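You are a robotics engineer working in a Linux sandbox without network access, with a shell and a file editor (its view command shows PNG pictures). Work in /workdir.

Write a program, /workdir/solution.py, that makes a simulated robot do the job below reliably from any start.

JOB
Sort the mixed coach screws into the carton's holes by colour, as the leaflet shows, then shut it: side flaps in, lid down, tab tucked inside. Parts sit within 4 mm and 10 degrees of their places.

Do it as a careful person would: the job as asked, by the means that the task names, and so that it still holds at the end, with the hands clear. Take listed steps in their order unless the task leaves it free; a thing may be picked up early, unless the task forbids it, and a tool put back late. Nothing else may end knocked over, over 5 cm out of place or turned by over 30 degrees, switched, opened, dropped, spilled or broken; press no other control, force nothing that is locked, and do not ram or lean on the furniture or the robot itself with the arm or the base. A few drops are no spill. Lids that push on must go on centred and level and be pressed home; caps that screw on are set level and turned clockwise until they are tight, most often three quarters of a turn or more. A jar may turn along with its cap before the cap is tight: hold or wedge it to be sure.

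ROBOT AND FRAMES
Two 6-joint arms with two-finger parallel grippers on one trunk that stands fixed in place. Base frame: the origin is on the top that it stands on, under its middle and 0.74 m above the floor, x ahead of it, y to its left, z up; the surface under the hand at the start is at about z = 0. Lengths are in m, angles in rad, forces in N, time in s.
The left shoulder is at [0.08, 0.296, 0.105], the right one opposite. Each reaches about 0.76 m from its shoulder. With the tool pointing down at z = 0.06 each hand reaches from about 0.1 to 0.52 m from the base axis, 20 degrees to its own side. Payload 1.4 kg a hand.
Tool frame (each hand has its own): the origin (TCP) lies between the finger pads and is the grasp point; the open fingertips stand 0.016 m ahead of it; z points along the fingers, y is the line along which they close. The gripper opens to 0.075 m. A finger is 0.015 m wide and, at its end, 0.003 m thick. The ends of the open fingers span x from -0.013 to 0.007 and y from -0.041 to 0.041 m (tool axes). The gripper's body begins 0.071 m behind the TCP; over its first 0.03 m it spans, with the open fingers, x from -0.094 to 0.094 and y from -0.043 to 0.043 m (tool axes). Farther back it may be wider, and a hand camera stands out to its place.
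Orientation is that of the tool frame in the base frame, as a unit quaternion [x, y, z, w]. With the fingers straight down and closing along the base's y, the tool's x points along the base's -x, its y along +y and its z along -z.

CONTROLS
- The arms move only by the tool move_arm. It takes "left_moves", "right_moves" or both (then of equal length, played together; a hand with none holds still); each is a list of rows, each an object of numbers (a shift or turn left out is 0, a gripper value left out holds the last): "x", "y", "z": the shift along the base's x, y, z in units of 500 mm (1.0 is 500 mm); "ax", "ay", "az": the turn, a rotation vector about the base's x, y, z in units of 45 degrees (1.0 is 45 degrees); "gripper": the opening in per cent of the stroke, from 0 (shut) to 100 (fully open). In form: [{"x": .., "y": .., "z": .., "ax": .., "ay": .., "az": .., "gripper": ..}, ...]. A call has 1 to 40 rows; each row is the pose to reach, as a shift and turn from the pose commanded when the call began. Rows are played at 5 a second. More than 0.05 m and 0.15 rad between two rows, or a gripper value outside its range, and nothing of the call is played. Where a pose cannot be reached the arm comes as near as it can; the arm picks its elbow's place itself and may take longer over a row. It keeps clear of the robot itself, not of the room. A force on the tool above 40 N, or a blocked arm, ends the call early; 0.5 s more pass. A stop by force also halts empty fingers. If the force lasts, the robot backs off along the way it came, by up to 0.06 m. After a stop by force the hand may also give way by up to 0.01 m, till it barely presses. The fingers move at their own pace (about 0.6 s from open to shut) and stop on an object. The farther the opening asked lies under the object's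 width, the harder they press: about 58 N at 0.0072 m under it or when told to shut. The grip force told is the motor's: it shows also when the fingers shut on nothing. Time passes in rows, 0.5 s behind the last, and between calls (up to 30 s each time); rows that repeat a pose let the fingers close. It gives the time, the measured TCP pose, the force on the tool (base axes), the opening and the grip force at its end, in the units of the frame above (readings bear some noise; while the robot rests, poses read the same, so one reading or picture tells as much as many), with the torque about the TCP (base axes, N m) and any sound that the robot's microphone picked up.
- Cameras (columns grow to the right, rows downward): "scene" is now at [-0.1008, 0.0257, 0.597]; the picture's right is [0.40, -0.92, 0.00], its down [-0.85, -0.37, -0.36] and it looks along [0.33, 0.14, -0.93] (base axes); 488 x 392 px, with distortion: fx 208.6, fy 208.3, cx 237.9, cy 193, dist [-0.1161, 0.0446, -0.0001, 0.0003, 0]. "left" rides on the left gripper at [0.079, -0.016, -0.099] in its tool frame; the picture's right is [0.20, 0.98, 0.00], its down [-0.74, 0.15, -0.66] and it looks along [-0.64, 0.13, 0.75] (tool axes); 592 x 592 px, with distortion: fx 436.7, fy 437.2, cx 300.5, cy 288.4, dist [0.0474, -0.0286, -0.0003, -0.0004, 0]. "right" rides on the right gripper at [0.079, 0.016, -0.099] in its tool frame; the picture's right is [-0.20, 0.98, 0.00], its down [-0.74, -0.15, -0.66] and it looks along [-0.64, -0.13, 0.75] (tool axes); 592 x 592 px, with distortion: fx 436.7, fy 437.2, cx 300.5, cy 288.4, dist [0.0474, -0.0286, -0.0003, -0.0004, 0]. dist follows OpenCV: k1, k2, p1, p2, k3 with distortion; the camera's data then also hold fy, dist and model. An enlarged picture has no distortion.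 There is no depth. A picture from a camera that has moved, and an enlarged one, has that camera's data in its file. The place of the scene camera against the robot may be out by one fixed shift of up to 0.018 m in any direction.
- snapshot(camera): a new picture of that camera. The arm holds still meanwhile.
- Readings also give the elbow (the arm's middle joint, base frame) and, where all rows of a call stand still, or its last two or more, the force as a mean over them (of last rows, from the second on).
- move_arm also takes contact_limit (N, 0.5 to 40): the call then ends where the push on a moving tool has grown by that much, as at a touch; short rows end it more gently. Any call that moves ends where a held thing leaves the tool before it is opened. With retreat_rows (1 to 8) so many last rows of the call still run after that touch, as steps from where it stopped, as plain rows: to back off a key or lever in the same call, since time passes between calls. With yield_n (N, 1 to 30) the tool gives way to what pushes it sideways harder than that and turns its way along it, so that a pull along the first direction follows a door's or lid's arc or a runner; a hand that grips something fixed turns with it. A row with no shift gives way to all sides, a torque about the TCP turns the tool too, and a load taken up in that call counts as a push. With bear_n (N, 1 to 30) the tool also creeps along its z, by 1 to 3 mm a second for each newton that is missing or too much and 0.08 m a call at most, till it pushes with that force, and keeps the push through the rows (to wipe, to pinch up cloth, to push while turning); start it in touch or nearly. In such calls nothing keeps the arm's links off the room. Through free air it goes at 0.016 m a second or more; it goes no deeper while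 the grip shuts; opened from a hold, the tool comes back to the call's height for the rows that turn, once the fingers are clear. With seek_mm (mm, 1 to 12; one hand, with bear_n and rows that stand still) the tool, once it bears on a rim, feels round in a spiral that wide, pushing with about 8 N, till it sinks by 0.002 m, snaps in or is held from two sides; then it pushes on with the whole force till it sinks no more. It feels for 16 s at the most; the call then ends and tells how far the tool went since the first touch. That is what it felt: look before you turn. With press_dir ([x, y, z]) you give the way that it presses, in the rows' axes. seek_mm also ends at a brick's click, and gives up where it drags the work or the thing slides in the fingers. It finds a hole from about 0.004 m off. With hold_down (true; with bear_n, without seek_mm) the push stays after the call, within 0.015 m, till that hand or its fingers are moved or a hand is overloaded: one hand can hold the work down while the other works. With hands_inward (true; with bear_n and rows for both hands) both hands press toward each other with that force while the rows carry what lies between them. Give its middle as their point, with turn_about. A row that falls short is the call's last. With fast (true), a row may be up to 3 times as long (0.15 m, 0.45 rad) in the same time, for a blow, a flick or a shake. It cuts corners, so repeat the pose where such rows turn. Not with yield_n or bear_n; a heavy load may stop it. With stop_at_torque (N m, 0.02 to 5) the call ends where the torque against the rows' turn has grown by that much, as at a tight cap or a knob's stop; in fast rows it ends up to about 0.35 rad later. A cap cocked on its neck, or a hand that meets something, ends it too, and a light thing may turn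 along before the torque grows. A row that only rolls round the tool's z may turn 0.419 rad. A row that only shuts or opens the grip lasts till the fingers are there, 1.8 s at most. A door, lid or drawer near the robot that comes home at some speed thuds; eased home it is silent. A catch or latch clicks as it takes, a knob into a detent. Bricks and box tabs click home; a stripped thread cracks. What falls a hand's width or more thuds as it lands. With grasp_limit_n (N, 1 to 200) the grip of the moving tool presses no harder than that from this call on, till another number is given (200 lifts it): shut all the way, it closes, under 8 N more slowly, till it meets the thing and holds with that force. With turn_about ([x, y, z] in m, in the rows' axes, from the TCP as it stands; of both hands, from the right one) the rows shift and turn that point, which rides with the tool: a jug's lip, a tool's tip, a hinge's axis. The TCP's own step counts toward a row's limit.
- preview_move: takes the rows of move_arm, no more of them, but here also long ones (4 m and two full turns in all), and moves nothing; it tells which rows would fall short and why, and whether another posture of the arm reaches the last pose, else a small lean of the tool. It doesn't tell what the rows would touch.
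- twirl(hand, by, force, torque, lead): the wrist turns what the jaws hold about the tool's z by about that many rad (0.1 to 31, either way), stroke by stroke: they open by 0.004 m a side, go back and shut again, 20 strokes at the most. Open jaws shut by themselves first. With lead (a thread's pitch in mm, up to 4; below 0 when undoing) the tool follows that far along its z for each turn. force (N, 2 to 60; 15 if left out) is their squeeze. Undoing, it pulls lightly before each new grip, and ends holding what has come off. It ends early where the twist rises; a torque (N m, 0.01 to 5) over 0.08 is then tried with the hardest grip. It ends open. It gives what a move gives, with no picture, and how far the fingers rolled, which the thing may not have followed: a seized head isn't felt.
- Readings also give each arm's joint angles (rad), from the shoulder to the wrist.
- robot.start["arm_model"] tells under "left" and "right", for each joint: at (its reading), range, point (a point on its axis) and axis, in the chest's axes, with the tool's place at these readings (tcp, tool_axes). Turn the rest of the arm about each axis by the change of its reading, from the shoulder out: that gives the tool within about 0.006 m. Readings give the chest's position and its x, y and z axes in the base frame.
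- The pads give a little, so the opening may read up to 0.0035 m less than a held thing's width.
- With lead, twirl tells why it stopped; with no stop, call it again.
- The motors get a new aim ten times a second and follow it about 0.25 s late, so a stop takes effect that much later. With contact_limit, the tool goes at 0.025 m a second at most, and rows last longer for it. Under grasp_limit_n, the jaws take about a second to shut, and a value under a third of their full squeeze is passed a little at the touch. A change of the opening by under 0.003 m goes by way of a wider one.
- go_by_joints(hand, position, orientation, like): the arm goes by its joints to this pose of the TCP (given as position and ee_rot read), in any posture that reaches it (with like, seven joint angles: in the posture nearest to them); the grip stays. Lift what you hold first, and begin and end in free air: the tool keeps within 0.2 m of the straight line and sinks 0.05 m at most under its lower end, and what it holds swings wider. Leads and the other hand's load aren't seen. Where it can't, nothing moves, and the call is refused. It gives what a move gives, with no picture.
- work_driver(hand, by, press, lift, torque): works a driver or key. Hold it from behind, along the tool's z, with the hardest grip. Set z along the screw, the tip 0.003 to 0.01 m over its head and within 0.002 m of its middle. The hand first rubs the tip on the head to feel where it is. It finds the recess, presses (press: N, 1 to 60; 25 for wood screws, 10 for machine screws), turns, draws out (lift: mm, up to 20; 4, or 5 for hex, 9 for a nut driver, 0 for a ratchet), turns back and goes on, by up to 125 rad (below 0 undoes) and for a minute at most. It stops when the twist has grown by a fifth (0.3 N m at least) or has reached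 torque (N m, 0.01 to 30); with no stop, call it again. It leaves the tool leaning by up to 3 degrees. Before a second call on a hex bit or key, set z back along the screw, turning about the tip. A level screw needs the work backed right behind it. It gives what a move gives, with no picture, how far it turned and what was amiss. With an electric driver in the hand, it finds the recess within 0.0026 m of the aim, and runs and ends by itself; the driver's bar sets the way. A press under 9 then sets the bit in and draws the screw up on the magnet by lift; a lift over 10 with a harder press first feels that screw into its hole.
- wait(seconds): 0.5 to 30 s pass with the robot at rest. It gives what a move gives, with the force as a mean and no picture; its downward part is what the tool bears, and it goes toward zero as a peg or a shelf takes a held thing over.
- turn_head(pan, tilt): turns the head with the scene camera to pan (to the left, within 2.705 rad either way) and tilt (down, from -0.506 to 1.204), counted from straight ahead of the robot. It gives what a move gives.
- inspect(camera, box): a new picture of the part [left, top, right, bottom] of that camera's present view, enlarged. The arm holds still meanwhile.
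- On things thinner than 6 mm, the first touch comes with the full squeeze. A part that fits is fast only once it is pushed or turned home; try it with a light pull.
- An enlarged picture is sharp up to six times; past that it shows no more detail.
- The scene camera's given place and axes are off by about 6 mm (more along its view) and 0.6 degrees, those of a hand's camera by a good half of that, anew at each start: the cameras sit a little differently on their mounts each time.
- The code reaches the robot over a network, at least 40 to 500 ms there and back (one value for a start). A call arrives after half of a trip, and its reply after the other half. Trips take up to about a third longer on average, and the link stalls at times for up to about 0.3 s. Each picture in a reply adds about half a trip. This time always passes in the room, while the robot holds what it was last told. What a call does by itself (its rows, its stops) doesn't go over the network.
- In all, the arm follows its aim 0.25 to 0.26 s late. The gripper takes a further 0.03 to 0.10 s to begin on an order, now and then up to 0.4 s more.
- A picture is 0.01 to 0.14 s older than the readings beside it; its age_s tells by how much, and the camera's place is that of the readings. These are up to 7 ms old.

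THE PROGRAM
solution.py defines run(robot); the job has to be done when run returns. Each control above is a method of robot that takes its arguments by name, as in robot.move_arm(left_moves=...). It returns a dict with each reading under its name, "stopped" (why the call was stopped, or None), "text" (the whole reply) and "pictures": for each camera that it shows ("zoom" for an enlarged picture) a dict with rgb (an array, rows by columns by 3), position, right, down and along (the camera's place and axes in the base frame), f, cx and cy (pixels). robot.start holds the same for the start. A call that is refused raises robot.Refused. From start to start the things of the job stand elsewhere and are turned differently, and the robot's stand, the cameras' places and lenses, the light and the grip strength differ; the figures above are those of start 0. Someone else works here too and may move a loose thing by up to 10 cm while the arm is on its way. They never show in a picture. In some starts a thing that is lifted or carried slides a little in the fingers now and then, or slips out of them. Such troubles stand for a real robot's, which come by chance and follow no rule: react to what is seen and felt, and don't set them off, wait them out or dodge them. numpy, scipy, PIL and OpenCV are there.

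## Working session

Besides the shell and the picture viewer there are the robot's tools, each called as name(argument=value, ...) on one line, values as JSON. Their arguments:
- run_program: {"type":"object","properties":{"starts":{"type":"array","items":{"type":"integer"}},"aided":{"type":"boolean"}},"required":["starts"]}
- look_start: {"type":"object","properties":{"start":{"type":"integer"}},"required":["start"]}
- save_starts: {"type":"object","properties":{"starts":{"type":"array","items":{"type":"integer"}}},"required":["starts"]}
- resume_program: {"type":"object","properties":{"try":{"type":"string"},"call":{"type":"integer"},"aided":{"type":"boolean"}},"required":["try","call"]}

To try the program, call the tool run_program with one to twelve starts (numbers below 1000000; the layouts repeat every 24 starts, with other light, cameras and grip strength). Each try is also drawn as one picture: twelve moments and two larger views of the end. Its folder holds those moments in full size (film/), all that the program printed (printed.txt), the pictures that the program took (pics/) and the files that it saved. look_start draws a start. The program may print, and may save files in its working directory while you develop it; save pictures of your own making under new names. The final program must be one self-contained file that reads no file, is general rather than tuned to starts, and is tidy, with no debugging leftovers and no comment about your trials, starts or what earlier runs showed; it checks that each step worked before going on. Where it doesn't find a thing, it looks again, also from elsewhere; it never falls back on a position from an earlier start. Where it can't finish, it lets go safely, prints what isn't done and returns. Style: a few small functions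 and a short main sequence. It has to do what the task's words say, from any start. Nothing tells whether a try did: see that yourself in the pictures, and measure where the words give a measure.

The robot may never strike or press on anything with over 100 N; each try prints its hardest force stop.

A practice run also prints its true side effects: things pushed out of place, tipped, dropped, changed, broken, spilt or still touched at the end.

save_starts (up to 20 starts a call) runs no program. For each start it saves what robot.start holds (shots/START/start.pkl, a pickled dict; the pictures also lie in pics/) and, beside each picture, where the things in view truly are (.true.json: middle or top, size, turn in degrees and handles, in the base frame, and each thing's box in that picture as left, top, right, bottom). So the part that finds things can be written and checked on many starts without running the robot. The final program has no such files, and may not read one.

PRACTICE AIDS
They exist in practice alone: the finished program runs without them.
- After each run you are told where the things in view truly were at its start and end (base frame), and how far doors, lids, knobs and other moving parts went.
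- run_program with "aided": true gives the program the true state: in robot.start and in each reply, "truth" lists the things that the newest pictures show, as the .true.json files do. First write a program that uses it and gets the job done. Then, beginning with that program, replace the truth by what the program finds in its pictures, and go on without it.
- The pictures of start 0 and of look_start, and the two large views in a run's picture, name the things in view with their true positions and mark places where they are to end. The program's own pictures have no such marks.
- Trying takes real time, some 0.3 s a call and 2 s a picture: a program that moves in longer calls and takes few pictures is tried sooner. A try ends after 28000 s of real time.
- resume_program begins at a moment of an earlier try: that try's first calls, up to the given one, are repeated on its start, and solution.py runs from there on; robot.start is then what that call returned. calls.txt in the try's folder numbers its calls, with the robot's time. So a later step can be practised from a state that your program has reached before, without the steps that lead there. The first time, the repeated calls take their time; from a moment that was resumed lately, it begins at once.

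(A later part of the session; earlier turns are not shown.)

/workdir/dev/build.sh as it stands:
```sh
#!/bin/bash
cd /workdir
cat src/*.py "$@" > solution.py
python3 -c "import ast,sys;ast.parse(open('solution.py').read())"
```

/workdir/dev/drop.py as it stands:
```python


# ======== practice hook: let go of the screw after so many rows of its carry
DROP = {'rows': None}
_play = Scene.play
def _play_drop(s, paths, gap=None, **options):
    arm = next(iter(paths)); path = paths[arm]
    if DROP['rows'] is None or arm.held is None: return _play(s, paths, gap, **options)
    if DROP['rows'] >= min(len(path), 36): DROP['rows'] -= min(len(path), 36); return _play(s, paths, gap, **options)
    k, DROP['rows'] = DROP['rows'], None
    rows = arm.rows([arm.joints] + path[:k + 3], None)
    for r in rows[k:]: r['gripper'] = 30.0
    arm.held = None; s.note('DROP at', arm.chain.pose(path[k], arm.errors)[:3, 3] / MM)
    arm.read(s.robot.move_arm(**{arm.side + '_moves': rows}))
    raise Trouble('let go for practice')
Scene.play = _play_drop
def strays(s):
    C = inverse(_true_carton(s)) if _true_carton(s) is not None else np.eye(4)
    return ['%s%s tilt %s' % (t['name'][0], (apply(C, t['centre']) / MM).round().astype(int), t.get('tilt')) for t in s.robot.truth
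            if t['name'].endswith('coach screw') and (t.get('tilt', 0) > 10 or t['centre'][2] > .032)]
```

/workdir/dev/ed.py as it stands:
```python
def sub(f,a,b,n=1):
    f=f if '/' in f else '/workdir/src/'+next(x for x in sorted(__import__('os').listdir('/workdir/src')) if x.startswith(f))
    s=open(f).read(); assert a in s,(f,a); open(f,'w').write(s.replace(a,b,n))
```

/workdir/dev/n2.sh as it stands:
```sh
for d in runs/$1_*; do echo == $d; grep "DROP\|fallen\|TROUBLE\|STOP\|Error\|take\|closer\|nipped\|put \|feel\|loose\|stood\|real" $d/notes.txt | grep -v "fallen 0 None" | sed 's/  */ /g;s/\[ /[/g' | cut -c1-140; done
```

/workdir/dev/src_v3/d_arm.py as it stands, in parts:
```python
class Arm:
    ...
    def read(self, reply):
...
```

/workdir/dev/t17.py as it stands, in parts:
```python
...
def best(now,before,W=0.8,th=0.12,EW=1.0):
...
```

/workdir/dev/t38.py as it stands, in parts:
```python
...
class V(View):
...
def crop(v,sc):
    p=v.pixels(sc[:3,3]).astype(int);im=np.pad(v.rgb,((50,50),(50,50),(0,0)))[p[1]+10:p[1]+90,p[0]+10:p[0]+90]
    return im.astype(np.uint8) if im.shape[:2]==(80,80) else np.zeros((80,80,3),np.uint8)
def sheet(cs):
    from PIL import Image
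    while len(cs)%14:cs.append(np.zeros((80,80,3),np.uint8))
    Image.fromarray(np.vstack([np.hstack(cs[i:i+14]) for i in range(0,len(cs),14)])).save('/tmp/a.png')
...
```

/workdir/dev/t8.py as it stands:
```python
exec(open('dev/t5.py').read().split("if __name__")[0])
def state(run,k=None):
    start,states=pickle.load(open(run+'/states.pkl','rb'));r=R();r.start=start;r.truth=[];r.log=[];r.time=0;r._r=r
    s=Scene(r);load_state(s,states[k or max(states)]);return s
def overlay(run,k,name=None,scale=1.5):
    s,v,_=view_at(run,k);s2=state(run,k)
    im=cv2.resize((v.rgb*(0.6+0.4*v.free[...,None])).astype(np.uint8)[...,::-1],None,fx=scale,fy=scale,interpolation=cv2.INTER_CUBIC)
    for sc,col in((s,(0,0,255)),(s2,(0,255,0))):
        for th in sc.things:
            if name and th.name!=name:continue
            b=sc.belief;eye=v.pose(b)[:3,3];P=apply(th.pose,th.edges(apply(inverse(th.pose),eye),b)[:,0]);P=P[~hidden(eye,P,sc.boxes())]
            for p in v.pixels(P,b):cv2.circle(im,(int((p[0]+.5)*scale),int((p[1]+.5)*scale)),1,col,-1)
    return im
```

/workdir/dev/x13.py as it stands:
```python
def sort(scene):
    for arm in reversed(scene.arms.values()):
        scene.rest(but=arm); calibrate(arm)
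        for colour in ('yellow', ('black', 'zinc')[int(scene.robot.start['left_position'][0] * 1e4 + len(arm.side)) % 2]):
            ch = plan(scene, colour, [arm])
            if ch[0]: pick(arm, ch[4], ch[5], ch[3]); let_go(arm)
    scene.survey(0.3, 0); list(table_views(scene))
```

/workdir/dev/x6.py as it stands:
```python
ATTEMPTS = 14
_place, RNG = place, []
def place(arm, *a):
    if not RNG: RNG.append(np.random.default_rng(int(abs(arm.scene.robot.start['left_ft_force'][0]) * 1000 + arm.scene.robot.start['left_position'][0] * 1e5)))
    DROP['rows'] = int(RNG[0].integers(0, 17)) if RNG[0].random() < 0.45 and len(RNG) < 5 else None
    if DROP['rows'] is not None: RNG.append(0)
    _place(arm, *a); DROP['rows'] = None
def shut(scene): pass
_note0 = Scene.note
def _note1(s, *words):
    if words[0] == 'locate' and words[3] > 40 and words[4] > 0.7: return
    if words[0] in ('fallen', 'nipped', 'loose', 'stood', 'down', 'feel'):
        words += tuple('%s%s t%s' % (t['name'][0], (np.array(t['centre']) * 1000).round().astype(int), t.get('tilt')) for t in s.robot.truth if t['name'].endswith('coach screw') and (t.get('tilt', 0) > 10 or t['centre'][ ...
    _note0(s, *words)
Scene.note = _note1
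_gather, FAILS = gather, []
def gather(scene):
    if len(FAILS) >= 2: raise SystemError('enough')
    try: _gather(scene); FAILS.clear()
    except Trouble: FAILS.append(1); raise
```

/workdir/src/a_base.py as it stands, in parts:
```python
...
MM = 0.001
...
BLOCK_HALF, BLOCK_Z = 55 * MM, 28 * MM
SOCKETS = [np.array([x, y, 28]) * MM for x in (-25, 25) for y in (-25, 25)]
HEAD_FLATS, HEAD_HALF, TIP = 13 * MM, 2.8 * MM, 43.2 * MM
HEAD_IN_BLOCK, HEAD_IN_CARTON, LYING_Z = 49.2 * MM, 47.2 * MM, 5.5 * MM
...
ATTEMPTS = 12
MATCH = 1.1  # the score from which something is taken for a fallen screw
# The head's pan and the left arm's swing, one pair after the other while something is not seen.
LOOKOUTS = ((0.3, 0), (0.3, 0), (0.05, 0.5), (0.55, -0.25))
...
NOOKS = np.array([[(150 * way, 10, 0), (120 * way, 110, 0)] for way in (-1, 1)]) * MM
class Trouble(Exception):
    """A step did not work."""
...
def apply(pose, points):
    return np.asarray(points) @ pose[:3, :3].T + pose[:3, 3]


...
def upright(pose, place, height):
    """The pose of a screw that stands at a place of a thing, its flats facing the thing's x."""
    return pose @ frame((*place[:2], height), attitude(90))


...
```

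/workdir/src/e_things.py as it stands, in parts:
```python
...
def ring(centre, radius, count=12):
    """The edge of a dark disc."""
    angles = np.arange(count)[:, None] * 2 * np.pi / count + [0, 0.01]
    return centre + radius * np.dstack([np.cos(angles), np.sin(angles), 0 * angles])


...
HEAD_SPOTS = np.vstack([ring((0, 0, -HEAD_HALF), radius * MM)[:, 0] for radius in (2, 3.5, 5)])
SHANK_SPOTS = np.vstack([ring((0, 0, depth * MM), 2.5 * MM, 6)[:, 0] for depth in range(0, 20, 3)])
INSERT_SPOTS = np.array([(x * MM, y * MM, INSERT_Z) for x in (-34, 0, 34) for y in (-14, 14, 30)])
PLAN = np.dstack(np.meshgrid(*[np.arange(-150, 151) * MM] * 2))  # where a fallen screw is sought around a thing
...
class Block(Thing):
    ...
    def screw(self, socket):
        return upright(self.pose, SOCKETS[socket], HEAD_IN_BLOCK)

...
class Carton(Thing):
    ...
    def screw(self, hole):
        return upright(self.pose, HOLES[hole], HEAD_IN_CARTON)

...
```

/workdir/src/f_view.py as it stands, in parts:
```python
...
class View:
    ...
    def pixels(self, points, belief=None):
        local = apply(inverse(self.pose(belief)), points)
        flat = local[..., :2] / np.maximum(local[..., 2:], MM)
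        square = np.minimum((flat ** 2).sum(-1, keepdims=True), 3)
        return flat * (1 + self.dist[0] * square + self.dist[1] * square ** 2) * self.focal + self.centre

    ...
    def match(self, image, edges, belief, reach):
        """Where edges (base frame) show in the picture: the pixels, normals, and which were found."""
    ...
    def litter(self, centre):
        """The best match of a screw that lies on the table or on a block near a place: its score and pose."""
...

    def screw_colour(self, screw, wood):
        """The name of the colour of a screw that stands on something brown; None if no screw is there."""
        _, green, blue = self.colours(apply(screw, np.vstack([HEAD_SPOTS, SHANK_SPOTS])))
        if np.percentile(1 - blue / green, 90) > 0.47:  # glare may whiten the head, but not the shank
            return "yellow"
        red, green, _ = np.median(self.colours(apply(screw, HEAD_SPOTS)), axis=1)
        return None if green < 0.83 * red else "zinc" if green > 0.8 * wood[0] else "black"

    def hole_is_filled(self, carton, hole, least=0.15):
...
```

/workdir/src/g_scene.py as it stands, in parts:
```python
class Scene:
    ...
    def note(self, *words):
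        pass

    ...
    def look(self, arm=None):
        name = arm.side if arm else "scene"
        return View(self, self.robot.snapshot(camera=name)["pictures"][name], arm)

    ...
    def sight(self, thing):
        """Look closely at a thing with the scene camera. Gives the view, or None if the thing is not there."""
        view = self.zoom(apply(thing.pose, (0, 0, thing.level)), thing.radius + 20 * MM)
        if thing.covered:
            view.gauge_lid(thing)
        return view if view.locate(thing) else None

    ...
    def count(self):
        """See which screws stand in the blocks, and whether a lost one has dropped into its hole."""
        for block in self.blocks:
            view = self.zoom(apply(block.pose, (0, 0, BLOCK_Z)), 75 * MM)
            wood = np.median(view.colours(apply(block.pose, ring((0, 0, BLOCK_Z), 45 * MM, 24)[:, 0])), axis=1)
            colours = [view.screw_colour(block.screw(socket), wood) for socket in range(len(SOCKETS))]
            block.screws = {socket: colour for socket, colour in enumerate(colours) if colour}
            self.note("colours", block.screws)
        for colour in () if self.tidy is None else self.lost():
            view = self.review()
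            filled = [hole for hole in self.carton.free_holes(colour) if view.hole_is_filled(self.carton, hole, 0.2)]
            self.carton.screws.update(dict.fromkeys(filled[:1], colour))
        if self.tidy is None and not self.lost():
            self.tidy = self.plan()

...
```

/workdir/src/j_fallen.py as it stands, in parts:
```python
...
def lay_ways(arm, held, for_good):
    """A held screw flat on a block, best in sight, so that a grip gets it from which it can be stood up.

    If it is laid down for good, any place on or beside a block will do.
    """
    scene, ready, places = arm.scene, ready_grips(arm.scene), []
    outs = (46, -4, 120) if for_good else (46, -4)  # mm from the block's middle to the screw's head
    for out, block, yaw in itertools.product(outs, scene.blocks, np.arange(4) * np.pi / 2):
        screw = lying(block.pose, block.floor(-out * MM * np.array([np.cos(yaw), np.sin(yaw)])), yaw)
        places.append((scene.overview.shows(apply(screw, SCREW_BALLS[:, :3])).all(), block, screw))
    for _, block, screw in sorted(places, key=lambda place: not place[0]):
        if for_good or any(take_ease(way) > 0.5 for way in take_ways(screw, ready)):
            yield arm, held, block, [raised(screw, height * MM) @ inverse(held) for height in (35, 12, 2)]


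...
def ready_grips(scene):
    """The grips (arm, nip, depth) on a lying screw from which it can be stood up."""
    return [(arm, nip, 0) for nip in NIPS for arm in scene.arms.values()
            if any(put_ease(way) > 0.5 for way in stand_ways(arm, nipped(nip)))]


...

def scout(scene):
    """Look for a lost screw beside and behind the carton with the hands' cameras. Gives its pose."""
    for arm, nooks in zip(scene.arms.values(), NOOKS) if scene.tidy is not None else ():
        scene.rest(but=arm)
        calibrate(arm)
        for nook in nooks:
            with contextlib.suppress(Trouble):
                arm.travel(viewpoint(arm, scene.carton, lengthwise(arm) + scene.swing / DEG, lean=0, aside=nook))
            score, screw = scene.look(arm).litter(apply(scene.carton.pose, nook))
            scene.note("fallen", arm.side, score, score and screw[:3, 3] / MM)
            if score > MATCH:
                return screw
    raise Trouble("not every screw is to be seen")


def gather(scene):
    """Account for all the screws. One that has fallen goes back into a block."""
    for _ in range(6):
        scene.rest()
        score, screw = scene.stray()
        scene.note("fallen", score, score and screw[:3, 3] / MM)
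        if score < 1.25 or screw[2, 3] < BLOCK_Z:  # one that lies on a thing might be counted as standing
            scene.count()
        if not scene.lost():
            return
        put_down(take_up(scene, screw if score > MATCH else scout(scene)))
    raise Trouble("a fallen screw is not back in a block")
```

```bash
cd /workdir; python3 - <<'E'
exec(open('/workdir/dev/ed.py').read())
sub('e','''SHANK_SPOTS = np.vstack([ring((0, 0, depth * MM), 2.5 * MM, 6)[:, 0] for depth in range(0, 20, 3)])
''','''FLANK_SPOTS = np.vstack([ring((0, 0, depth * MM), 2.5 * MM, 6)[:, 0] for depth in range(0, 20, 3)] +
                        [ring((0, 0, depth * MM), 6.5 * MM, 24)[:, 0] for depth in (-2, 0, 2)])
WOOD_SPOTS = ring((0, 0, -HEAD_HALF), 12 * MM, 24)[:, 0]
''')
sub('f','''    def screw_colour(self, screw, wood):
        """The name of the colour of a screw that stands on something brown; None if no screw is there."""
        _, green, blue = self.colours(apply(screw, np.vstack([HEAD_SPOTS, SHANK_SPOTS])))
        if np.percentile(1 - blue / green, 90) > 0.47:  # glare may whiten the head, but not the shank
            return "yellow"
        red, green, _ = np.median(self.colours(apply(screw, HEAD_SPOTS)), axis=1)
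        return None if green < 0.83 * red else "zinc" if green > 0.8 * wood[0] else "black"
''','''    def screw_colour(self, screw):
        """The name of the colour of a screw that stands in a block; None if no screw is there."""
        _, green, blue = self.colours(apply(screw, np.vstack([HEAD_SPOTS, FLANK_SPOTS])))
        if np.percentile(1 - blue / green, 90) > 0.45:  # glare may whiten the head, but not the flanks
            return "yellow"
        head, wood = (np.median(self.colours(apply(screw, spots)), axis=1) for spots in (HEAD_SPOTS, WOOD_SPOTS))
        red, green, _ = head / wood
        return None if green < 1.12 * red else "zinc" if green > 1 else "black"
''')
sub('g','''            wood = np.median(view.colours(apply(block.pose, ring((0, 0, BLOCK_Z), 45 * MM, 24)[:, 0])), axis=1)
            colours = [view.screw_colour(block.screw(socket), wood) for socket in range(len(SOCKETS))]
''','''            colours = [view.screw_colour(block.screw(socket)) for socket in range(len(SOCKETS))]
''')
E
sed -i 's/ks\[:12\]/ks/' dev/t37.py; python3 dev/t37.py
cat > dev/t40.py <<'E'
import sys;sys.argv.append('x');exec(open('dev/t38.py').read())
cs=[];out=[]
for run,k,said,lab,_,rgb,pose,focal,centre,bp in data:
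    v=V(rgb,pose,focal,centre);said=eval(said)
    for i in range(4):
        sc=upright(bp,SOCKETS[i],HEAD_IN_BLOCK);c=v.screw_colour(sc)
        if c!=said.get(i):out.append((run[5:],k,said.get(i),c));cs.append(crop(v,sc))
for o in out:print(o)
sheet(cs)
E
python3 dev/t40.py
```

```text
437 437Traceback (most recent call last):
  File "/workdir/dev/t40.py", line 4, in <module>
    v=V(rgb,pose,focal,centre);said=eval(said)
                                    ~~~~^^^^^^
  File "<string>", line 1
    [160.73 116.62 101.11] [[254.89 254.89 254.96] [254.5  254.49 135.01] [255.   250.68 126.22] [62.85 58.78 56.7 ]]
     ^^^^^^^^^^^^^
SyntaxError: invalid syntax. Perhaps you forgot a comma?
```

View /tmp/a.png

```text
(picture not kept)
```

```bash
cd /workdir; sed -i "s/    v=V(rgb,pose,focal,centre);said=eval(said)/    if not said.startswith('{'):continue\n    v=V(rgb,pose,focal,centre);said=eval(said)/" dev/t40.py; python3 dev/t40.py 2>&1 | tail -40
```

```text
('058_start78', 301, 'zinc', None)
('058_start78', 390, 'zinc', None)
```

```bash
cd /workdir; cat > dev/t41.py <<'E'
import sys;sys.argv.append('x');exec(open('dev/t38.py').read())
from PIL import Image
for run,k,said,lab,_,rgb,pose,focal,centre,bp in data:
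    if '058_start78' in run and k==390:
        v=V(rgb,pose,focal,centre);ims=[]
        for i in range(4):
            sc=upright(bp,SOCKETS[i],HEAD_IN_BLOCK);P=apply(sc,np.vstack([HEAD_SPOTS,FLANK_SPOTS]));_,g,b=v.colours(P);print(i,np.percentile(1-b/g,(80,90,95,98)))
            c=v.pixels(sc[:3,3]).astype(int);im=cv2.resize(crop(v,sc),None,fx=4,fy=4)
            for p in v.pixels(P):cv2.circle(im,tuple(((p-c+40.5)*4).astype(int)),1,(0,255,0),-1)
            ims.append(im)
        Image.fromarray(np.hstack(ims)).save('/tmp/a.png')
E
python3 dev/t41.py
```

```text
0 [0.   0.02 0.03 0.03]
1 [0.2  0.35 0.55 0.71]
2 [0.17 0.2  0.21 0.23]
3 [0.12 0.22 0.24 0.28]
```

View /tmp/a.png

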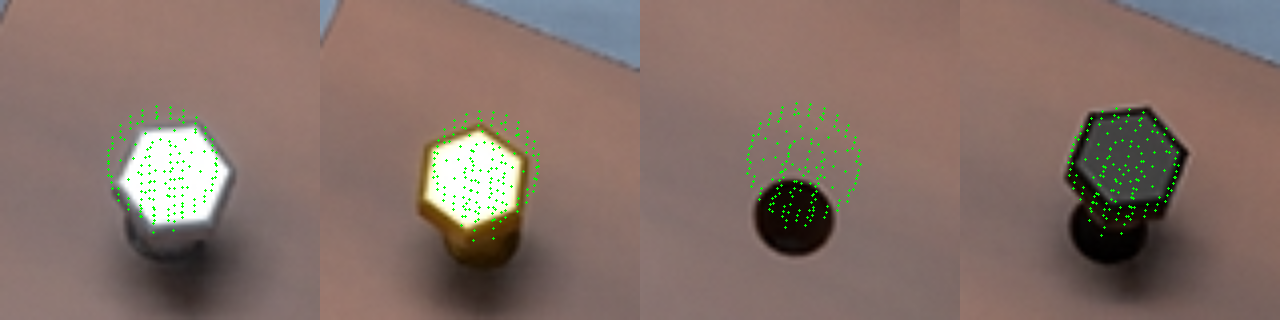

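```bash
cd /workdir; cat > dev/t42.py <<'E'
import sys;sys.argv.append('x');exec(open('dev/t38.py').read())
S1=np.vstack([ring((0,0,d*MM),r*MM,24)[:,0] for d in (0,18) for r in (2,4,6,7,8,9)])
S2=np.vstack([ring((0,0,d*MM),r*MM,24)[:,0] for d in (0,10,20) for r in (3,5,7,9)])
for S in (S1,S2):
  for q in (90,95,97):
    F={}
    for run,k,i,lab,v,sc,wood,bp in rows:
        c=v.screw_colour(sc)
        if '058_start78' in run and k==390 and i==1:c='yellow'
        _,g,b=v.colours(apply(sc,S));F.setdefault(c=='yellow',[]).append(np.percentile(1-b/g,q))
    print(q,np.sort(F[True])[:5],np.sort(F[False])[-5:])
E
python3 dev/t42.py
```

```text
90 [0.57 0.57 0.58 0.58 0.58] [0.4  0.4  0.41 0.42 0.43]
95 [0.6  0.61 0.61 0.61 0.62] [0.45 0.45 0.45 0.46 0.46]
97 [0.63 0.63 0.63 0.63 0.64] [0.48 0.49 0.49 0.49 0.49]
90 [0.56 0.56 0.57 0.57 0.57] [0.43 0.43 0.43 0.44 0.44]
95 [0.61 0.61 0.61 0.62 0.62] [0.47 0.48 0.48 0.48 0.48]
97 [0.62 0.63 0.64 0.64 0.65] [0.49 0.49 0.5  0.51 0.51]
```

```bash
cd /workdir; sed -i 's|_,g,b=v.colours(apply(sc,S));F.setdefault(c==.yellow.,\[\]).append(np.percentile(1-b/g,q))|r,g,b=v.colours(apply(sc,S));F.setdefault(c=="yellow",[]).append(np.percentile((g-b)/r,q))|' dev/t42.py; python3 dev/t42.py
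```

```text
90 [0.33 0.38 0.39 0.39 0.4 ] [0.24 0.25 0.25 0.25 0.26]
95 [0.4  0.41 0.41 0.41 0.41] [0.27 0.27 0.28 0.28 0.28]
97 [0.41 0.41 0.42 0.42 0.42] [0.29 0.29 0.3  0.3  0.3 ]
90 [0.35 0.39 0.39 0.39 0.4 ] [0.26 0.26 0.26 0.27 0.27]
95 [0.41 0.41 0.41 0.42 0.42] [0.29 0.29 0.29 0.29 0.29]
97 [0.42 0.42 0.42 0.43 0.43] [0.3  0.3  0.31 0.31 0.31]
```

```bash
cd /workdir; python3 - <<'E'
exec(open('/workdir/dev/ed.py').read())
sub('e','''FLANK_SPOTS = np.vstack([ring((0, 0, depth * MM), 2.5 * MM, 6)[:, 0] for depth in range(0, 20, 3)] +
                        [ring((0, 0, depth * MM), 6.5 * MM, 24)[:, 0] for depth in (-2, 0, 2)])
''','''SCREW_SPOTS = np.vstack([ring((0, 0, z), radius, 24)[:, 0] * MM for z in (0, 18) for radius in (2, 4, 6, 7, 8, 9)])
''')
sub('f','''        _, green, blue = self.colours(apply(screw, np.vstack([HEAD_SPOTS, FLANK_SPOTS])))
        if np.percentile(1 - blue / green, 90) > 0.45:  # glare may whiten the head, but not the flanks
''','''        red, green, blue = self.colours(apply(screw, SCREW_SPOTS))
        if np.percentile((green - blue) / red, 95) > 0.34:  # glare may whiten the head's top, but not the rest
''')
E
python3 dev/t40.py 2>&1 | tail
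```

```text
('058_start78', 301, 'zinc', None)
('058_start78', 390, 'zinc', 'yellow')
('058_start78', 390, 'zinc', None)
```

```bash
cd /workdir; python3 - <<'E'
exec(open('/workdir/dev/ed.py').read())
sub('j','''    """A held screw flat on a block, best in sight, so that a grip gets it from which it can be stood up.

    If it is laid down for good, any place on or beside a block will do.
    """
    scene, ready, places = arm.scene, ready_grips(arm.scene), []
    outs = (46, -4, 120) if for_good else (46, -4)  # mm from the block's middle to the screw's head
''','''    """A held screw flat on or beside a block, best in sight.

    Unless it is laid down for good, a grip must get it there from which it can be stood up.
    """
    scene, ready, places = arm.scene, ready_grips(arm.scene), []
    outs = (46, -4, 120, -85)  # mm from the block's middle to the screw's head
''')
sub('j','''def scout(scene):
    """Look for a lost screw beside and behind the carton with the hands' cameras. Gives its pose."""
    for arm, nooks in zip(scene.arms.values(), NOOKS) if scene.tidy is not None else ():
''','''def scout(scene, best):
    """Seek a better match of a lost screw beside and behind the carton with the hands' cameras. Gives its pose."""
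    for arm, nooks in zip(scene.arms.values(), NOOKS) if scene.tidy is not None else ():
''')
sub('j','''            score, screw = scene.look(arm).litter(apply(scene.carton.pose, nook))
            scene.note("fallen", arm.side, score, score and screw[:3, 3] / MM)
            if score > MATCH:
                return screw
    raise Trouble("not every screw is to be seen")
''','''            best = max(best, scene.look(arm).litter(apply(scene.carton.pose, nook)), key=lambda match: match[0])
            scene.note("fallen", arm.side, best[0], best[0] and best[1][:3, 3] / MM)
            if best[0] > MATCH:
                return best[1]
    if best[0] < WEAK_MATCH:
        raise Trouble("not every screw is to be seen")
    return best[1]
''')
sub('j','scout(scene)))','scout(scene, (score, screw))))')
sub('a','''MATCH = 1.1  # the score from which something is taken for a fallen screw
''','''MATCH, WEAK_MATCH = 1.1, 0.9  # the scores from which something is taken for a fallen screw: at once, and at last
''')
E
cat dev/t36.py; time python3 dev/t36.py
```

```text
# is there a laying place from which a straight grip stands the screw up?
exec(open('dev/t2.py').read().split("if __name__")[0])
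J=json.load(open('runs/054_start105/pics/010_scene.json'));J['rgb']=np.zeros((392,488,3))
for n in map(int,sys.argv[1:]):
    s=layout(n);s.overview=View(s,J);b=max(s.blocks,key=lambda b:b.pose[1,3]);del b.screws[[k for k,c in b.screws.items() if c=='yellow'][n%2]];t0=time.time();o=[]
    ready=ready_grips(s)
    for side,nip in (('left',(180,-5)),('left',(0,25)),('left',(180,25))):
        arm=s.arms[side];held=nipped(nip,24)
        try:
            _,_,bl,poses=easiest(lay_ways(arm,held,False),put_ease,'P');screw=raised(poses[-1],-2*MM)@held
            a,_,_,h=best_take(s,screw);_,_,_,p=easiest(stand_ways(a,h),put_ease,'S');o.append('%s%s t%.0f'%('L' if bl is b else 'R',a.side[0],np.arccos(-(p[0]@h)[2,2])/DEG))
        except Trouble as e:o.append(str(e)[:3]+'!')
    print(n,''.join('%s%d'%(a.side[0],NIPS.index(p)) for a,p,_ in ready),o,'%.0fs'%(time.time()-t0),flush=True)
real	0m0.897s
user	0m0.972s
sys	0m0.087s
```

```bash
cd /workdir; time python3 dev/t36.py 10 3 17
```

```text
10 l0l1l3 ['Ll t31', 'Rl t31', 'Ll t31'] 22s
3 l0l1l2l3 ['Ll t11', 'Ll t11', 'Rl t26'] 15s
17 l0l1l3 ['Ll t31', 'Rl t31', 'Ll t31'] 21s
real	0m58.746s
user	0m58.829s
sys	0m0.068s
```

```bash
cd /workdir; sed -i 's/^ATTEMPTS = 14/ATTEMPTS = 8/' dev/x6.py; dev/build.sh dev/dbg.py dev/drop.py dev/x6.py
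```

```text
(no output)
```

run_program(starts=[75,86,106,113], aided=true)

```text
start 75: the program ran to its end; ended at 1303 s after 585 calls; force stops 0; side effects: none; picture: runs/059_start75/film.png
truly, at the start (base frame, m): coach screw carton middle [0.19, 0.147, 0.028], turned -85.0 degrees; yellow coach screw middle [0.217, 0.332, 0.029], turned -80.0 degrees; yellow coach screw middle [0.275, 0.292, 0.029], turned -80.0 degrees; yellow coach screw middle [0.135, -0.086, 0.029], turned -74.0 degrees; yellow coach screw middle [0.169, -0.024, 0.029], turned -74.0 degrees; black coach screw middle [0.226, 0.283, 0.029], turned -80.0 degrees; black coach screw middle [0.183, -0.072, 0.029], turned -74.0 degrees; zinc coach screw middle [0.267, 0.341, 0.029], turned -80.0 degrees; zinc coach screw middle [0.121, -0.038, 0.029], turned -74.0 degrees; screw block middle [0.246, 0.312, 0.014], turned -80.0 degrees; leaflet middle [0.424, 0.346, 0.133], turned -91.0 degrees; coach screw carton tab middle [0.286, 0.155, 0.132], turned to 36.0 degrees (shut 5.0, open 100.0); left coach screw carton flap middle [0.183, 0.233, 0.069], turned to 132.0 degrees (shut 0.0, open 200.0); coach screw carton lid middle [0.262, 0.153, 0.092], turned to 128.0 degrees (shut 0.0, open 200.0); right coach screw carton flap middle [0.197, 0.06, 0.068], turned to 138.0 degrees (shut 0.0, open 200.0); screw block middle [0.152, -0.055, 0.014], turned -74.0 degrees
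truly, at the end (base frame, m): coach screw carton middle [0.189, 0.15, 0.028], turned -85.0 degrees; yellow coach screw middle [0.165, 0.2, 0.027], turned -145.0 degrees; yellow coach screw middle [0.205, 0.203, 0.027], turned -87.0 degrees; yellow coach screw middle [0.208, 0.169, 0.027], turned -26.0 degrees; yellow coach screw middle [0.168, 0.166, 0.027], turned -86.0 degrees; black coach screw middle [0.211, 0.136, 0.027], turned 155.0 degrees; black coach screw middle [0.171, 0.131, 0.027], turned 33.0 degrees; zinc coach screw middle [0.213, 0.101, 0.027], turned -145.0 degrees; zinc coach screw middle [0.174, 0.098, 0.027], turned -145.0 degrees; leaflet middle [0.424, 0.346, 0.133], turned -91.0 degrees; coach screw carton tab middle [0.278, 0.157, 0.137], turned to 36.0 degrees (shut 5.0, open 100.0); left coach screw carton flap middle [0.183, 0.236, 0.069], turned to 132.1 degrees (shut 0.0, open 200.0); coach screw carton lid middle [0.258, 0.156, 0.094], turned to 122.8 degrees (shut 0.0, open 200.0); screw block middle [0.246, 0.312, 0.014], turned -80.0 degrees; right coach screw carton flap middle [0.196, 0.068, 0.071], turned to 116.6 degrees (shut 0.0, open 200.0)
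truly, parts that move: coach screw carton tab turns from 5 (shut) to 100 (open) degrees: 36 at the start, 36 to 36 on the way, 36 at the end; left coach screw carton flap turns from 0 (shut) to 200 (open) degrees: 132 at the start, 132 to 132.1 on the way, 132.1 at the end; coach screw carton lid turns from 0 (shut) to 200 (open) degrees: 128 at the start, 113 to 128.5 on the way, 122.8 at the end; right coach screw carton flap turns from 0 (shut) to 200 (open) degrees: 138 at the start, 106.9 to 138 on the way, 116.6 at the end
Looking things over again: let go for practice.
Looking things over again: let go for practice.
Looking things over again: let go for practice.
Looking things over again: the fingers did not get the fallen screw.
Looking things over again: let go for practice.
The screws are sorted and the carton is shut.

start 86: the program ran to its end; ended at 254 s after 100 calls; force stops 0; side effects: none; picture: runs/059_start86/film.png
truly, at the start (base frame, m): coach screw carton middle [0.124, 0.098, 0.028], turned -73.0 degrees; yellow coach screw middle [0.231, 0.326, 0.029], turned -114.0 degrees; yellow coach screw middle [0.256, 0.26, 0.029], turned -114.0 degrees; yellow coach screw middle [0.121, -0.112, 0.029], turned -94.0 degrees; yellow coach screw middle [0.175, -0.065, 0.029], turned -94.0 degrees; black coach screw middle [0.21, 0.28, 0.029], turned -114.0 degrees; black coach screw middle [0.171, -0.115, 0.029], turned -94.0 degrees; zinc coach screw middle [0.276, 0.305, 0.029], turned -114.0 degrees; zinc coach screw middle [0.125, -0.062, 0.029], turned -94.0 degrees; screw block middle [0.243, 0.293, 0.014], turned -114.0 degrees; leaflet middle [0.451, 0.341, 0.133], turned -90.0 degrees; coach screw carton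 tab middle [0.216, 0.126, 0.132], turned to 36.0 degrees (shut 5.0, open 100.0); coach screw carton lid middle [0.192, 0.119, 0.092], turned to 128.0 degrees (shut 0.0, open 200.0); left coach screw carton flap middle [0.098, 0.18, 0.069], turned to 132.0 degrees (shut 0.0, open 200.0); right coach screw carton flap middle [0.149, 0.014, 0.068], turned to 138.0 degrees (shut 0.0, open 200.0); screw block middle [0.148, -0.089, 0.014], turned -94.0 degrees
truly, at the end (base frame, m): coach screw carton middle [0.124, 0.098, 0.028], turned -73.0 degrees; yellow coach screw middle [0.231, 0.327, 0.029], turned -114.0 degrees; yellow coach screw middle [0.216, 0.235, 0.005], turned 168.0 degrees; yellow coach screw middle [0.121, -0.112, 0.029], turned -94.0 degrees; yellow coach screw middle [0.175, -0.065, 0.029], turned -94.0 degrees; black coach screw middle [0.211, 0.281, 0.029], turned -114.0 degrees; black coach screw middle [0.171, -0.115, 0.029], turned -94.0 degrees; zinc coach screw middle [0.277, 0.306, 0.029], turned -114.0 degrees; zinc coach screw middle [0.125, -0.062, 0.029], turned -94.0 degrees; coach screw carton tab middle [0.216, 0.126, 0.132], turned to 36.0 degrees (shut 5.0, open 100.0); leaflet middle [0.451, 0.341, 0.133], turned -90.0 degrees; coach screw carton lid middle [0.192, 0.119, 0.092], turned to 128.0 degrees (shut 0.0, open 200.0); screw block middle [0.244, 0.294, 0.014], turned -114.0 degrees; left coach screw carton flap middle [0.098, 0.18, 0.069], turned to 132.0 degrees (shut 0.0, open 200.0); right coach screw carton flap middle [0.149, 0.014, 0.068], turned to 138.0 degrees (shut 0.0, open 200.0)
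truly, parts that move: coach screw carton tab turns from 5 (shut) to 100 (open) degrees: 36 at the start, 36 to 36 on the way, 36 at the end; coach screw carton lid turns from 0 (shut) to 200 (open) degrees: 128 at the start, 128 to 128 on the way, 128 at the end; left coach screw carton flap turns from 0 (shut) to 200 (open) degrees: 132 at the start, 132 to 132 on the way, 132 at the end; right coach screw carton flap turns from 0 (shut) to 200 (open) degrees: 138 at the start, 138 to 138 on the way, 138 at the end
Looking things over again: let go for practice.
Looking things over again: the fingers did not get the fallen screw.
Looking things over again: no hand gets at the fallen screw.
 line 1666, in run
    try: _run(rec)
         ~~~~^^^^^
  File "solution.py", line 1583, in run
    gather(scene)
    ~~~~~~^^^^^^^
  File "solution.py", line 1708, in gather
    if len(FAILS) >= 2: raise SystemError('enough')
                        ^^^^^^^^^^^^^^^^^^^^^^^^^^^
SystemError: enough

start 106: the program ran to its end; ended at 762 s after 382 calls; force stops 0; side effects: none; picture: runs/059_start106/film.png
truly, at the start (base frame, m): coach screw carton middle [0.187, 0.148, 0.028], turned -87.0 degrees; yellow coach screw middle [0.215, 0.359, 0.029], turned -81.0 degrees; yellow coach screw middle [0.266, -0.111, 0.029], turned -100.0 degrees; yellow coach screw middle [0.323, -0.07, 0.029], turned -100.0 degrees; black coach screw middle [0.315, -0.12, 0.029], turned -100.0 degrees; zinc coach screw middle [0.274, -0.062, 0.029], turned -100.0 degrees; coach screw carton tab middle [0.284, 0.154, 0.132], turned to 36.0 degrees (shut 5.0, open 100.0); left coach screw carton flap middle [0.183, 0.234, 0.069], turned to 132.0 degrees (shut 0.0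, open 200.0); coach screw carton lid middle [0.259, 0.152, 0.092], turned to 128.0 degrees (shut 0.0, open 200.0); leaflet middle [0.43, 0.428, 0.133], turned -91.0 degrees; screw block middle [0.186, 0.379, 0.014], turned -81.0 degrees; screw block middle [0.295, -0.091, 0.014], turned -100.0 degrees; right coach screw carton flap middle [0.192, 0.061, 0.068], turned to 138.0 degrees (shut 0.0, open 200.0)
truly, at the end (base frame, m): coach screw carton middle [0.187, 0.148, 0.028], turned -87.0 degrees; yellow coach screw middle [0.165, 0.197, 0.027], turned -87.0 degrees; yellow coach screw middle [0.205, 0.2, 0.027], turned -147.0 degrees; yellow coach screw middle [0.166, 0.164, 0.027], turned -27.0 degrees; yellow coach screw middle [0.207, 0.165, 0.027], turned -27.0 degrees; black coach screw middle [0.192, 0.423, 0.032], turned -162.0 degrees; black coach screw middle [0.208, 0.132, 0.027], turned -27.0 degrees; zinc coach screw middle [0.207, 0.408, 0.029], turned -81.0 degrees; zinc coach screw middle [0.274, -0.062, 0.029], turned -100.0 degrees; coach screw carton tab middle [0.285, 0.153, 0.131], turned to 36.0 degrees (shut 5.0, open 100.0); coach screw carton lid middle [0.26, 0.151, 0.091], turned to 129.5 degrees (shut 0.0, open 200.0); left coach screw carton flap middle [0.183, 0.234, 0.069], turned to 132.1 degrees (shut 0.0, open 200.0); leaflet middle [0.43, 0.428, 0.133], turned -91.0 degrees; right coach screw carton flap middle [0.191, 0.061, 0.068], turned to 138.1 degrees (shut 0.0, open 200.0); screw block middle [0.186, 0.379, 0.014], turned -81.0 degrees; screw block middle [0.294, -0.091, 0.014], turned -100.0 degrees
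truly, parts that move: coach screw carton tab turns from 5 (shut) to 100 (open) degrees: 36 at the start, 36 to 36 on the way, 36 at the end; left coach screw carton flap turns from 0 (shut) to 200 (open) degrees: 132 at the start, 132 to 132.1 on the way, 132.1 at the end; coach screw carton lid turns from 0 (shut) to 200 (open) degrees: 128 at the start, 128 to 129.5 on the way, 129.5 at the end; right coach screw carton flap turns from 0 (shut) to 200 (open) degrees: 138 at the start, 138 to 138.1 on the way, 138.1 at the end
Looking things over again: let go for practice.
Looking things over again: let go for practice.
Looking things over again: the screw slipped out of the fingers.
Looking things over again: the screw slipped out of the fingers.
 line 1666, in run
    try: _run(rec)
         ~~~~^^^^^
  File "solution.py", line 1583, in run
    gather(scene)
    ~~~~~~^^^^^^^
  File "solution.py", line 1708, in gather
    if len(FAILS) >= 2: raise SystemError('enough')
                        ^^^^^^^^^^^^^^^^^^^^^^^^^^^
SystemError: enough

start 113: the program ran to its end; ended at 631 s after 253 calls; force stops 0; side effects: none; picture: runs/059_start113/film.png
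truly, at the start (base frame, m): coach screw carton middle [0.146, 0.102, 0.028], turned -102.0 degrees; yellow coach screw middle [0.199, 0.351, 0.029], turned -91.0 degrees; yellow coach screw middle [0.13, -0.137, 0.029], turned -121.0 degrees; yellow coach screw middle [0.199, -0.12, 0.029], turned -121.0 degrees; black coach screw middle [0.173, -0.163, 0.029], turned -121.0 degrees; zinc coach screw middle [0.2, 0.401, 0.029], turned -91.0 degrees; zinc coach screw middle [0.156, -0.094, 0.029], turned -121.0 degrees; screw block middle [0.174, 0.377, 0.014], turned -91.0 degrees; leaflet middle [0.371, 0.344, 0.133], turned -84.0 degrees; left coach screw carton flap middle [0.163, 0.186, 0.069], turned to 132.0 degrees (shut 0.0, open 200.0); screw block middle [0.165, -0.129, 0.014], turned -121.0 degrees; coach screw carton lid middle [0.216, 0.087, 0.092], turned to 128.0 degrees (shut 0.0, open 200.0); coach screw carton tab middle [0.24, 0.082, 0.132], turned to 36.0 degrees (shut 5.0, open 100.0); right coach screw carton flap middle [0.128, 0.017, 0.068], turned to 138.0 degrees (shut 0.0, open 200.0)
truly, at the end (base frame, m): coach screw carton middle [0.151, 0.107, 0.028], turned -102.0 degrees; yellow coach screw middle [0.142, 0.161, 0.027], turned -102.0 degrees; yellow coach screw middle [0.142, -0.117, 0.033], turned 56.0 degrees; yellow coach screw middle [0.13, -0.137, 0.029], turned -121.0 degrees; yellow coach screw middle [0.199, -0.12, 0.029], turned -121.0 degrees; black coach screw middle [0.149, 0.352, 0.029], turned -91.0 degrees; black coach screw middle [0.173, -0.163, 0.029], turned -121.0 degrees; zinc coach screw middle [0.199, 0.401, 0.029], turned -91.0 degrees; zinc coach screw middle [0.156, -0.094, 0.029], turned -121.0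 degrees; leaflet middle [0.371, 0.344, 0.133], turned -84.0 degrees; coach screw carton tab middle [0.246, 0.086, 0.132], turned to 36.0 degrees (shut 5.0, open 100.0); screw block middle [0.174, 0.377, 0.014], turned -91.0 degrees; left coach screw carton flap middle [0.169, 0.191, 0.069], turned to 132.0 degrees (shut 0.0, open 200.0); coach screw carton lid middle [0.222, 0.092, 0.091], turned to 128.6 degrees (shut 0.0, open 200.0); screw block middle [0.165, -0.129, 0.014], turned -121.0 degrees
truly, parts that move: left coach screw carton flap turns from 0 (shut) to 200 (open) degrees: 132 at the start, 132 to 132 on the way, 132 at the end; coach screw carton lid turns from 0 (shut) to 200 (open) degrees: 128 at the start, 128 to 128.6 on the way, 128.6 at the end; coach screw carton tab turns from 5 (shut) to 100 (open) degrees: 36 at the start, 36 to 36 on the way, 36 at the end; right coach screw carton flap turns from 0 (shut) to 200 (open) degrees: 138 at the start, 138 to 138 on the way, 138 at the end
Looking things over again: let go for practice.
Looking things over again: let go for practice.
Looking things over again: no block is in reach.
Looking things over again: no block is in reach.
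Looking things over again: no block is in reach.
Looking things over again: no block is in reach.
Looking things over again: no block is in reach.
Looking things over again: no block is in reach.
Not done: the carton is not shut. Screws still to sort: yellow, yellow, yellow, black, black, zinc, zinc.
```

```bash
cd /workdir; bash dev/n2.sh 059 | awk '/^== /{p=($2!~/start75/)} p' | grep -v "^#[0-9]* t[0-9]* fallen 0 0"
```

```text
== runs/059_start106
#155 t252 DROP at [217.07 282.86 153.22]
#156 t255 TROUBLE let go for practice
#170 t260 fallen 1.66 [178.33 313.48 5.5 ] b[201 306 5] t86
#173 t260 take left [-3.05 -9.71] 0 [31.51 0. 17.56]
#179 t309 closer 1.89 [0.02 -0.27 -0.34 0.02 -0.2 42.86]
#186 t324 nipped 0.0064 [30.11 0. 19.1 ] b[197 299 6] t84
#187 t326 put second block 3 [-81.5 -10] [0.15 -0.99 -0.07]
#197 t342 loose 0.0072 [179.76 405.15 43.97] 85.9 b[182 411 46] t84
#198 t344 stood 0.0072 [-0.2 1.3 0.3] b[182 411 36] t84
#208 t352 fallen 1.57 [178.58 428.81 33.5 ] b[183 411 33] t86
#208 t352 take left [95 -5] -1.22e-16 [0. 0. 12.]
#214 t379 closer 1.54 [0.03 -1.09 -0.49 0.04 2.58 42.56]
#214 t379 take left [100 -5] -1.22e-16 [0. 0. 12.]
#220 t390 closer 1.63 [0.03 -0.17 -0.41 0.03 -0.19 42.79]
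#224 t400 nipped 0.0134 [0.68 0. 12.07] b[184 409 33] t85
#225 t403 put first block 7 [-135 55] [0.31 0.31 -0.9 ]
#232 t421 feel [0 0] [-2.4 1. -0.9] [-0.03 -0.99 1. ] b[320 -75 40] t26
#233 t422 loose 0.0145 [312.13 -79.61 39.68] 25.5 b[320 -75 40] t26
#234 t425 stood 0.0145 [1.4 -1.6 0.7]
#244 t434 fallen 0.947 [310.64 -74.43 33.5 ]
#269 t502 DROP at [162.02 123.75 117.6 ]
#270 t504 TROUBLE let go for practice
#284 t510 fallen 1.7 [156.47 91.95 33.5 ] b[173 110 33] t86
#284 t510 take left [-123 10] -1.22e-16 [-23.64 0. 16.17]
#290 t559 closer 0.608 [31.76 -137.24 -52.77 33.13 -173.44 -29.23]
#295 t571 nipped 0.0062 [-23.82 0. 16.67] b[174 109 34] t87
#296 t574 put second block 3 [98.3 10] [0.14 -0.99 -0.07]
#306 t593 loose 0.0073 [178.77 404.84 44.25] 85.8 b[181 404 46] t87
#307 t594 stood 0.0073 [-0.4 -0.2 -0.2] b[182 404 37] t87
#317 t602 fallen 1.66 [175.28 421.37 33.5 ] b[181 403 33] t86
#317 t602 take left [95 -5] -1.22e-16 [0. 0. 12.]
#323 t630 closer 1.68 [0.03 -1.08 -0.49 0.05 2.64 42.55]
#323 t630 take left [100 -5] -1.22e-16 [0. 0. 12.]
#329 t641 closer 1.79 [0.03 -0.17 -0.41 0.03 -0.16 42.79]
#336 t654 nipped 0.0134 [0.21 0. 12.08] b[181 402 34] t86
 STOP stopped in row 10 (left hand): the held thing left the tool; the commanded pose is now the measured one
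#338 t658 TROUBLE the screw slipped out of the fingers
#353 t666 fallen 1.65 [158.77 420.97 33.5 ] b[169 404 33] t86
#353 t666 take left [109 -4.69] -1.22e-16 [0. 0. 12.]
#359 t710 closer 1.9 [0.12 -1.87 -1.68 0.13 1.8 41.37]
#359 t710 take left [115 -20] -1.22e-16 [0. 0. 12.]
#365 t720 closer 1.89 [-0.09 0.18 1.23 -0.09 0.15 44.43]
#371 t732 nipped 0.0136 [-0.48 0. 13.05] b[168 403 33] t86
 STOP stopped in row 11 (left hand): the held thing left the tool; the commanded pose is now the measured one
#373 t736 TROUBLE the screw slipped out of the fingers
 if len(FAILS) >= 2: raise SystemError('enough')
SystemError: enough
real 1090 s cpu 270
== runs/059_start113
#56 t101 DROP at [196.71 166.45 149.73]
#57 t104 TROUBLE let go for practice
#71 t109 fallen 0.681 [101.98 141.11 5.5 ] y[215 212 5] t86
#80 t165 fallen left 2.11 [195.73 230.56 5.5 ] y[215 212 5] t86
#80 t165 take left [113 -10.5] -0.375 [0. 0. 12.]
#87 t204 closer 2.04 [0.09 -0.66 -1.28 0.09 -0.75 41.92]
#93 t217 nipped 0.0136 [-0.3 0. 14.63] y[217 211 6] t89
#94 t220 put second block 3 [67.2 -10.5] [-0.02 -1. -0.07]
#104 t237 loose 0.0132 [168.37 404.83 43.95] 86 y[171 401 47] t92
#105 t238 stood 0.0132 [0.3 0. 0.4] y[172 402 37] t92
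#115 t246 fallen 1.71 [169.95 423.63 33.5 ] y[173 401 33] t86
#115 t246 take left [80 -20] -1.22e-16 [0. 0. 12.]
#121 t278 closer 1.94 [0.03 -0.13 -0.37 0.03 -0.21 42.83]
#127 t290 nipped 0.0134 [0.57 0. 12.32] y[172 400 33] t85
#128 t294 put second block 7 [-45 35] [-0.36 0.36 -0.86]
#139 t311 feel [0 0] [0.3 -0.3 0.7] [1.13 -0.78 0.74] y[204 346 39] t30
#140 t312 loose 0.0145 [198.57 349.29 38.75] 30.9 y[204 346 39] t31
#141 t316 stood 0.014 [-0.2 0.2 0.3]
#151 t323 fallen 0.859 [204.37 365.99 33.5 ]
#175 t389 DROP at [167.61 151.21 116.95]
#176 t392 TROUBLE let go for practice
#190 t397 fallen 1.63 [185.74 161.38 33.5 ] y[175 147 33] t86
#190 t397 take left [-147 25] 0 [21.75 0. 1.86]
#196 t447 closer 0.43 [27.15 29.09 13.1 32.4 0.44 -18.8 ]
#203 t461 nipped 0.0062 [20. 0. 2.88] y[176 147 33] t87
#204 t464 TROUBLE no block is in reach
#212 t479 TROUBLE no block is in reach
#219 t504 TROUBLE no block is in reach
#226 t530 TROUBLE no block is in reach
#233 t554 TROUBLE no block is in reach
#239 t578 TROUBLE no block is in reach
#239 t578 put first block 3 [-30.6 25] [0.86 -0.51 -0.07]
#249 t621 loose 0.0068 [137.89 -111.81 44.48] 85.8 y[141 -115 45] t87
#250 t623 stood 0.0068 [-0.6 0.3 0.5] y[141 -116 37] t87
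real 968 s cpu 304
== runs/059_start86
#37 t62 DROP at [235.94 197.32 189.06]
#38 t65 TROUBLE let go for practice
#52 t70 fallen 1.56 [183.5 229.16 5.5 ] y[215 229 5] t86
#55 t70 take right [-23.6 -15.1] 0 [23.64 0. 16.17]
#61 t141 closer 1.86 [-0.04 1.22 0.54 -0.03 -2.44 43.58]
#61 t141 take left [-27 -9.71] 0 [23.64 0. 16.17]
#68 t168 closer 1.85 [-0.08 -0.84 1.17 -0.08 -0.82 44.37]
#74 t179 nipped 0 [26.68 0. 22.16] y[214 227 6] t84
#75 t180 TROUBLE the fingers did not get the fallen screw
#90 t187 fallen 1.77 [186.41 237.92 5.5 ] y[216 235 5] t86
#93 t187 TROUBLE no hand gets at the fallen screw
 if len(FAILS) >= 2: raise SystemError('enough')
SystemError: enough
real 416 s cpu 164
```

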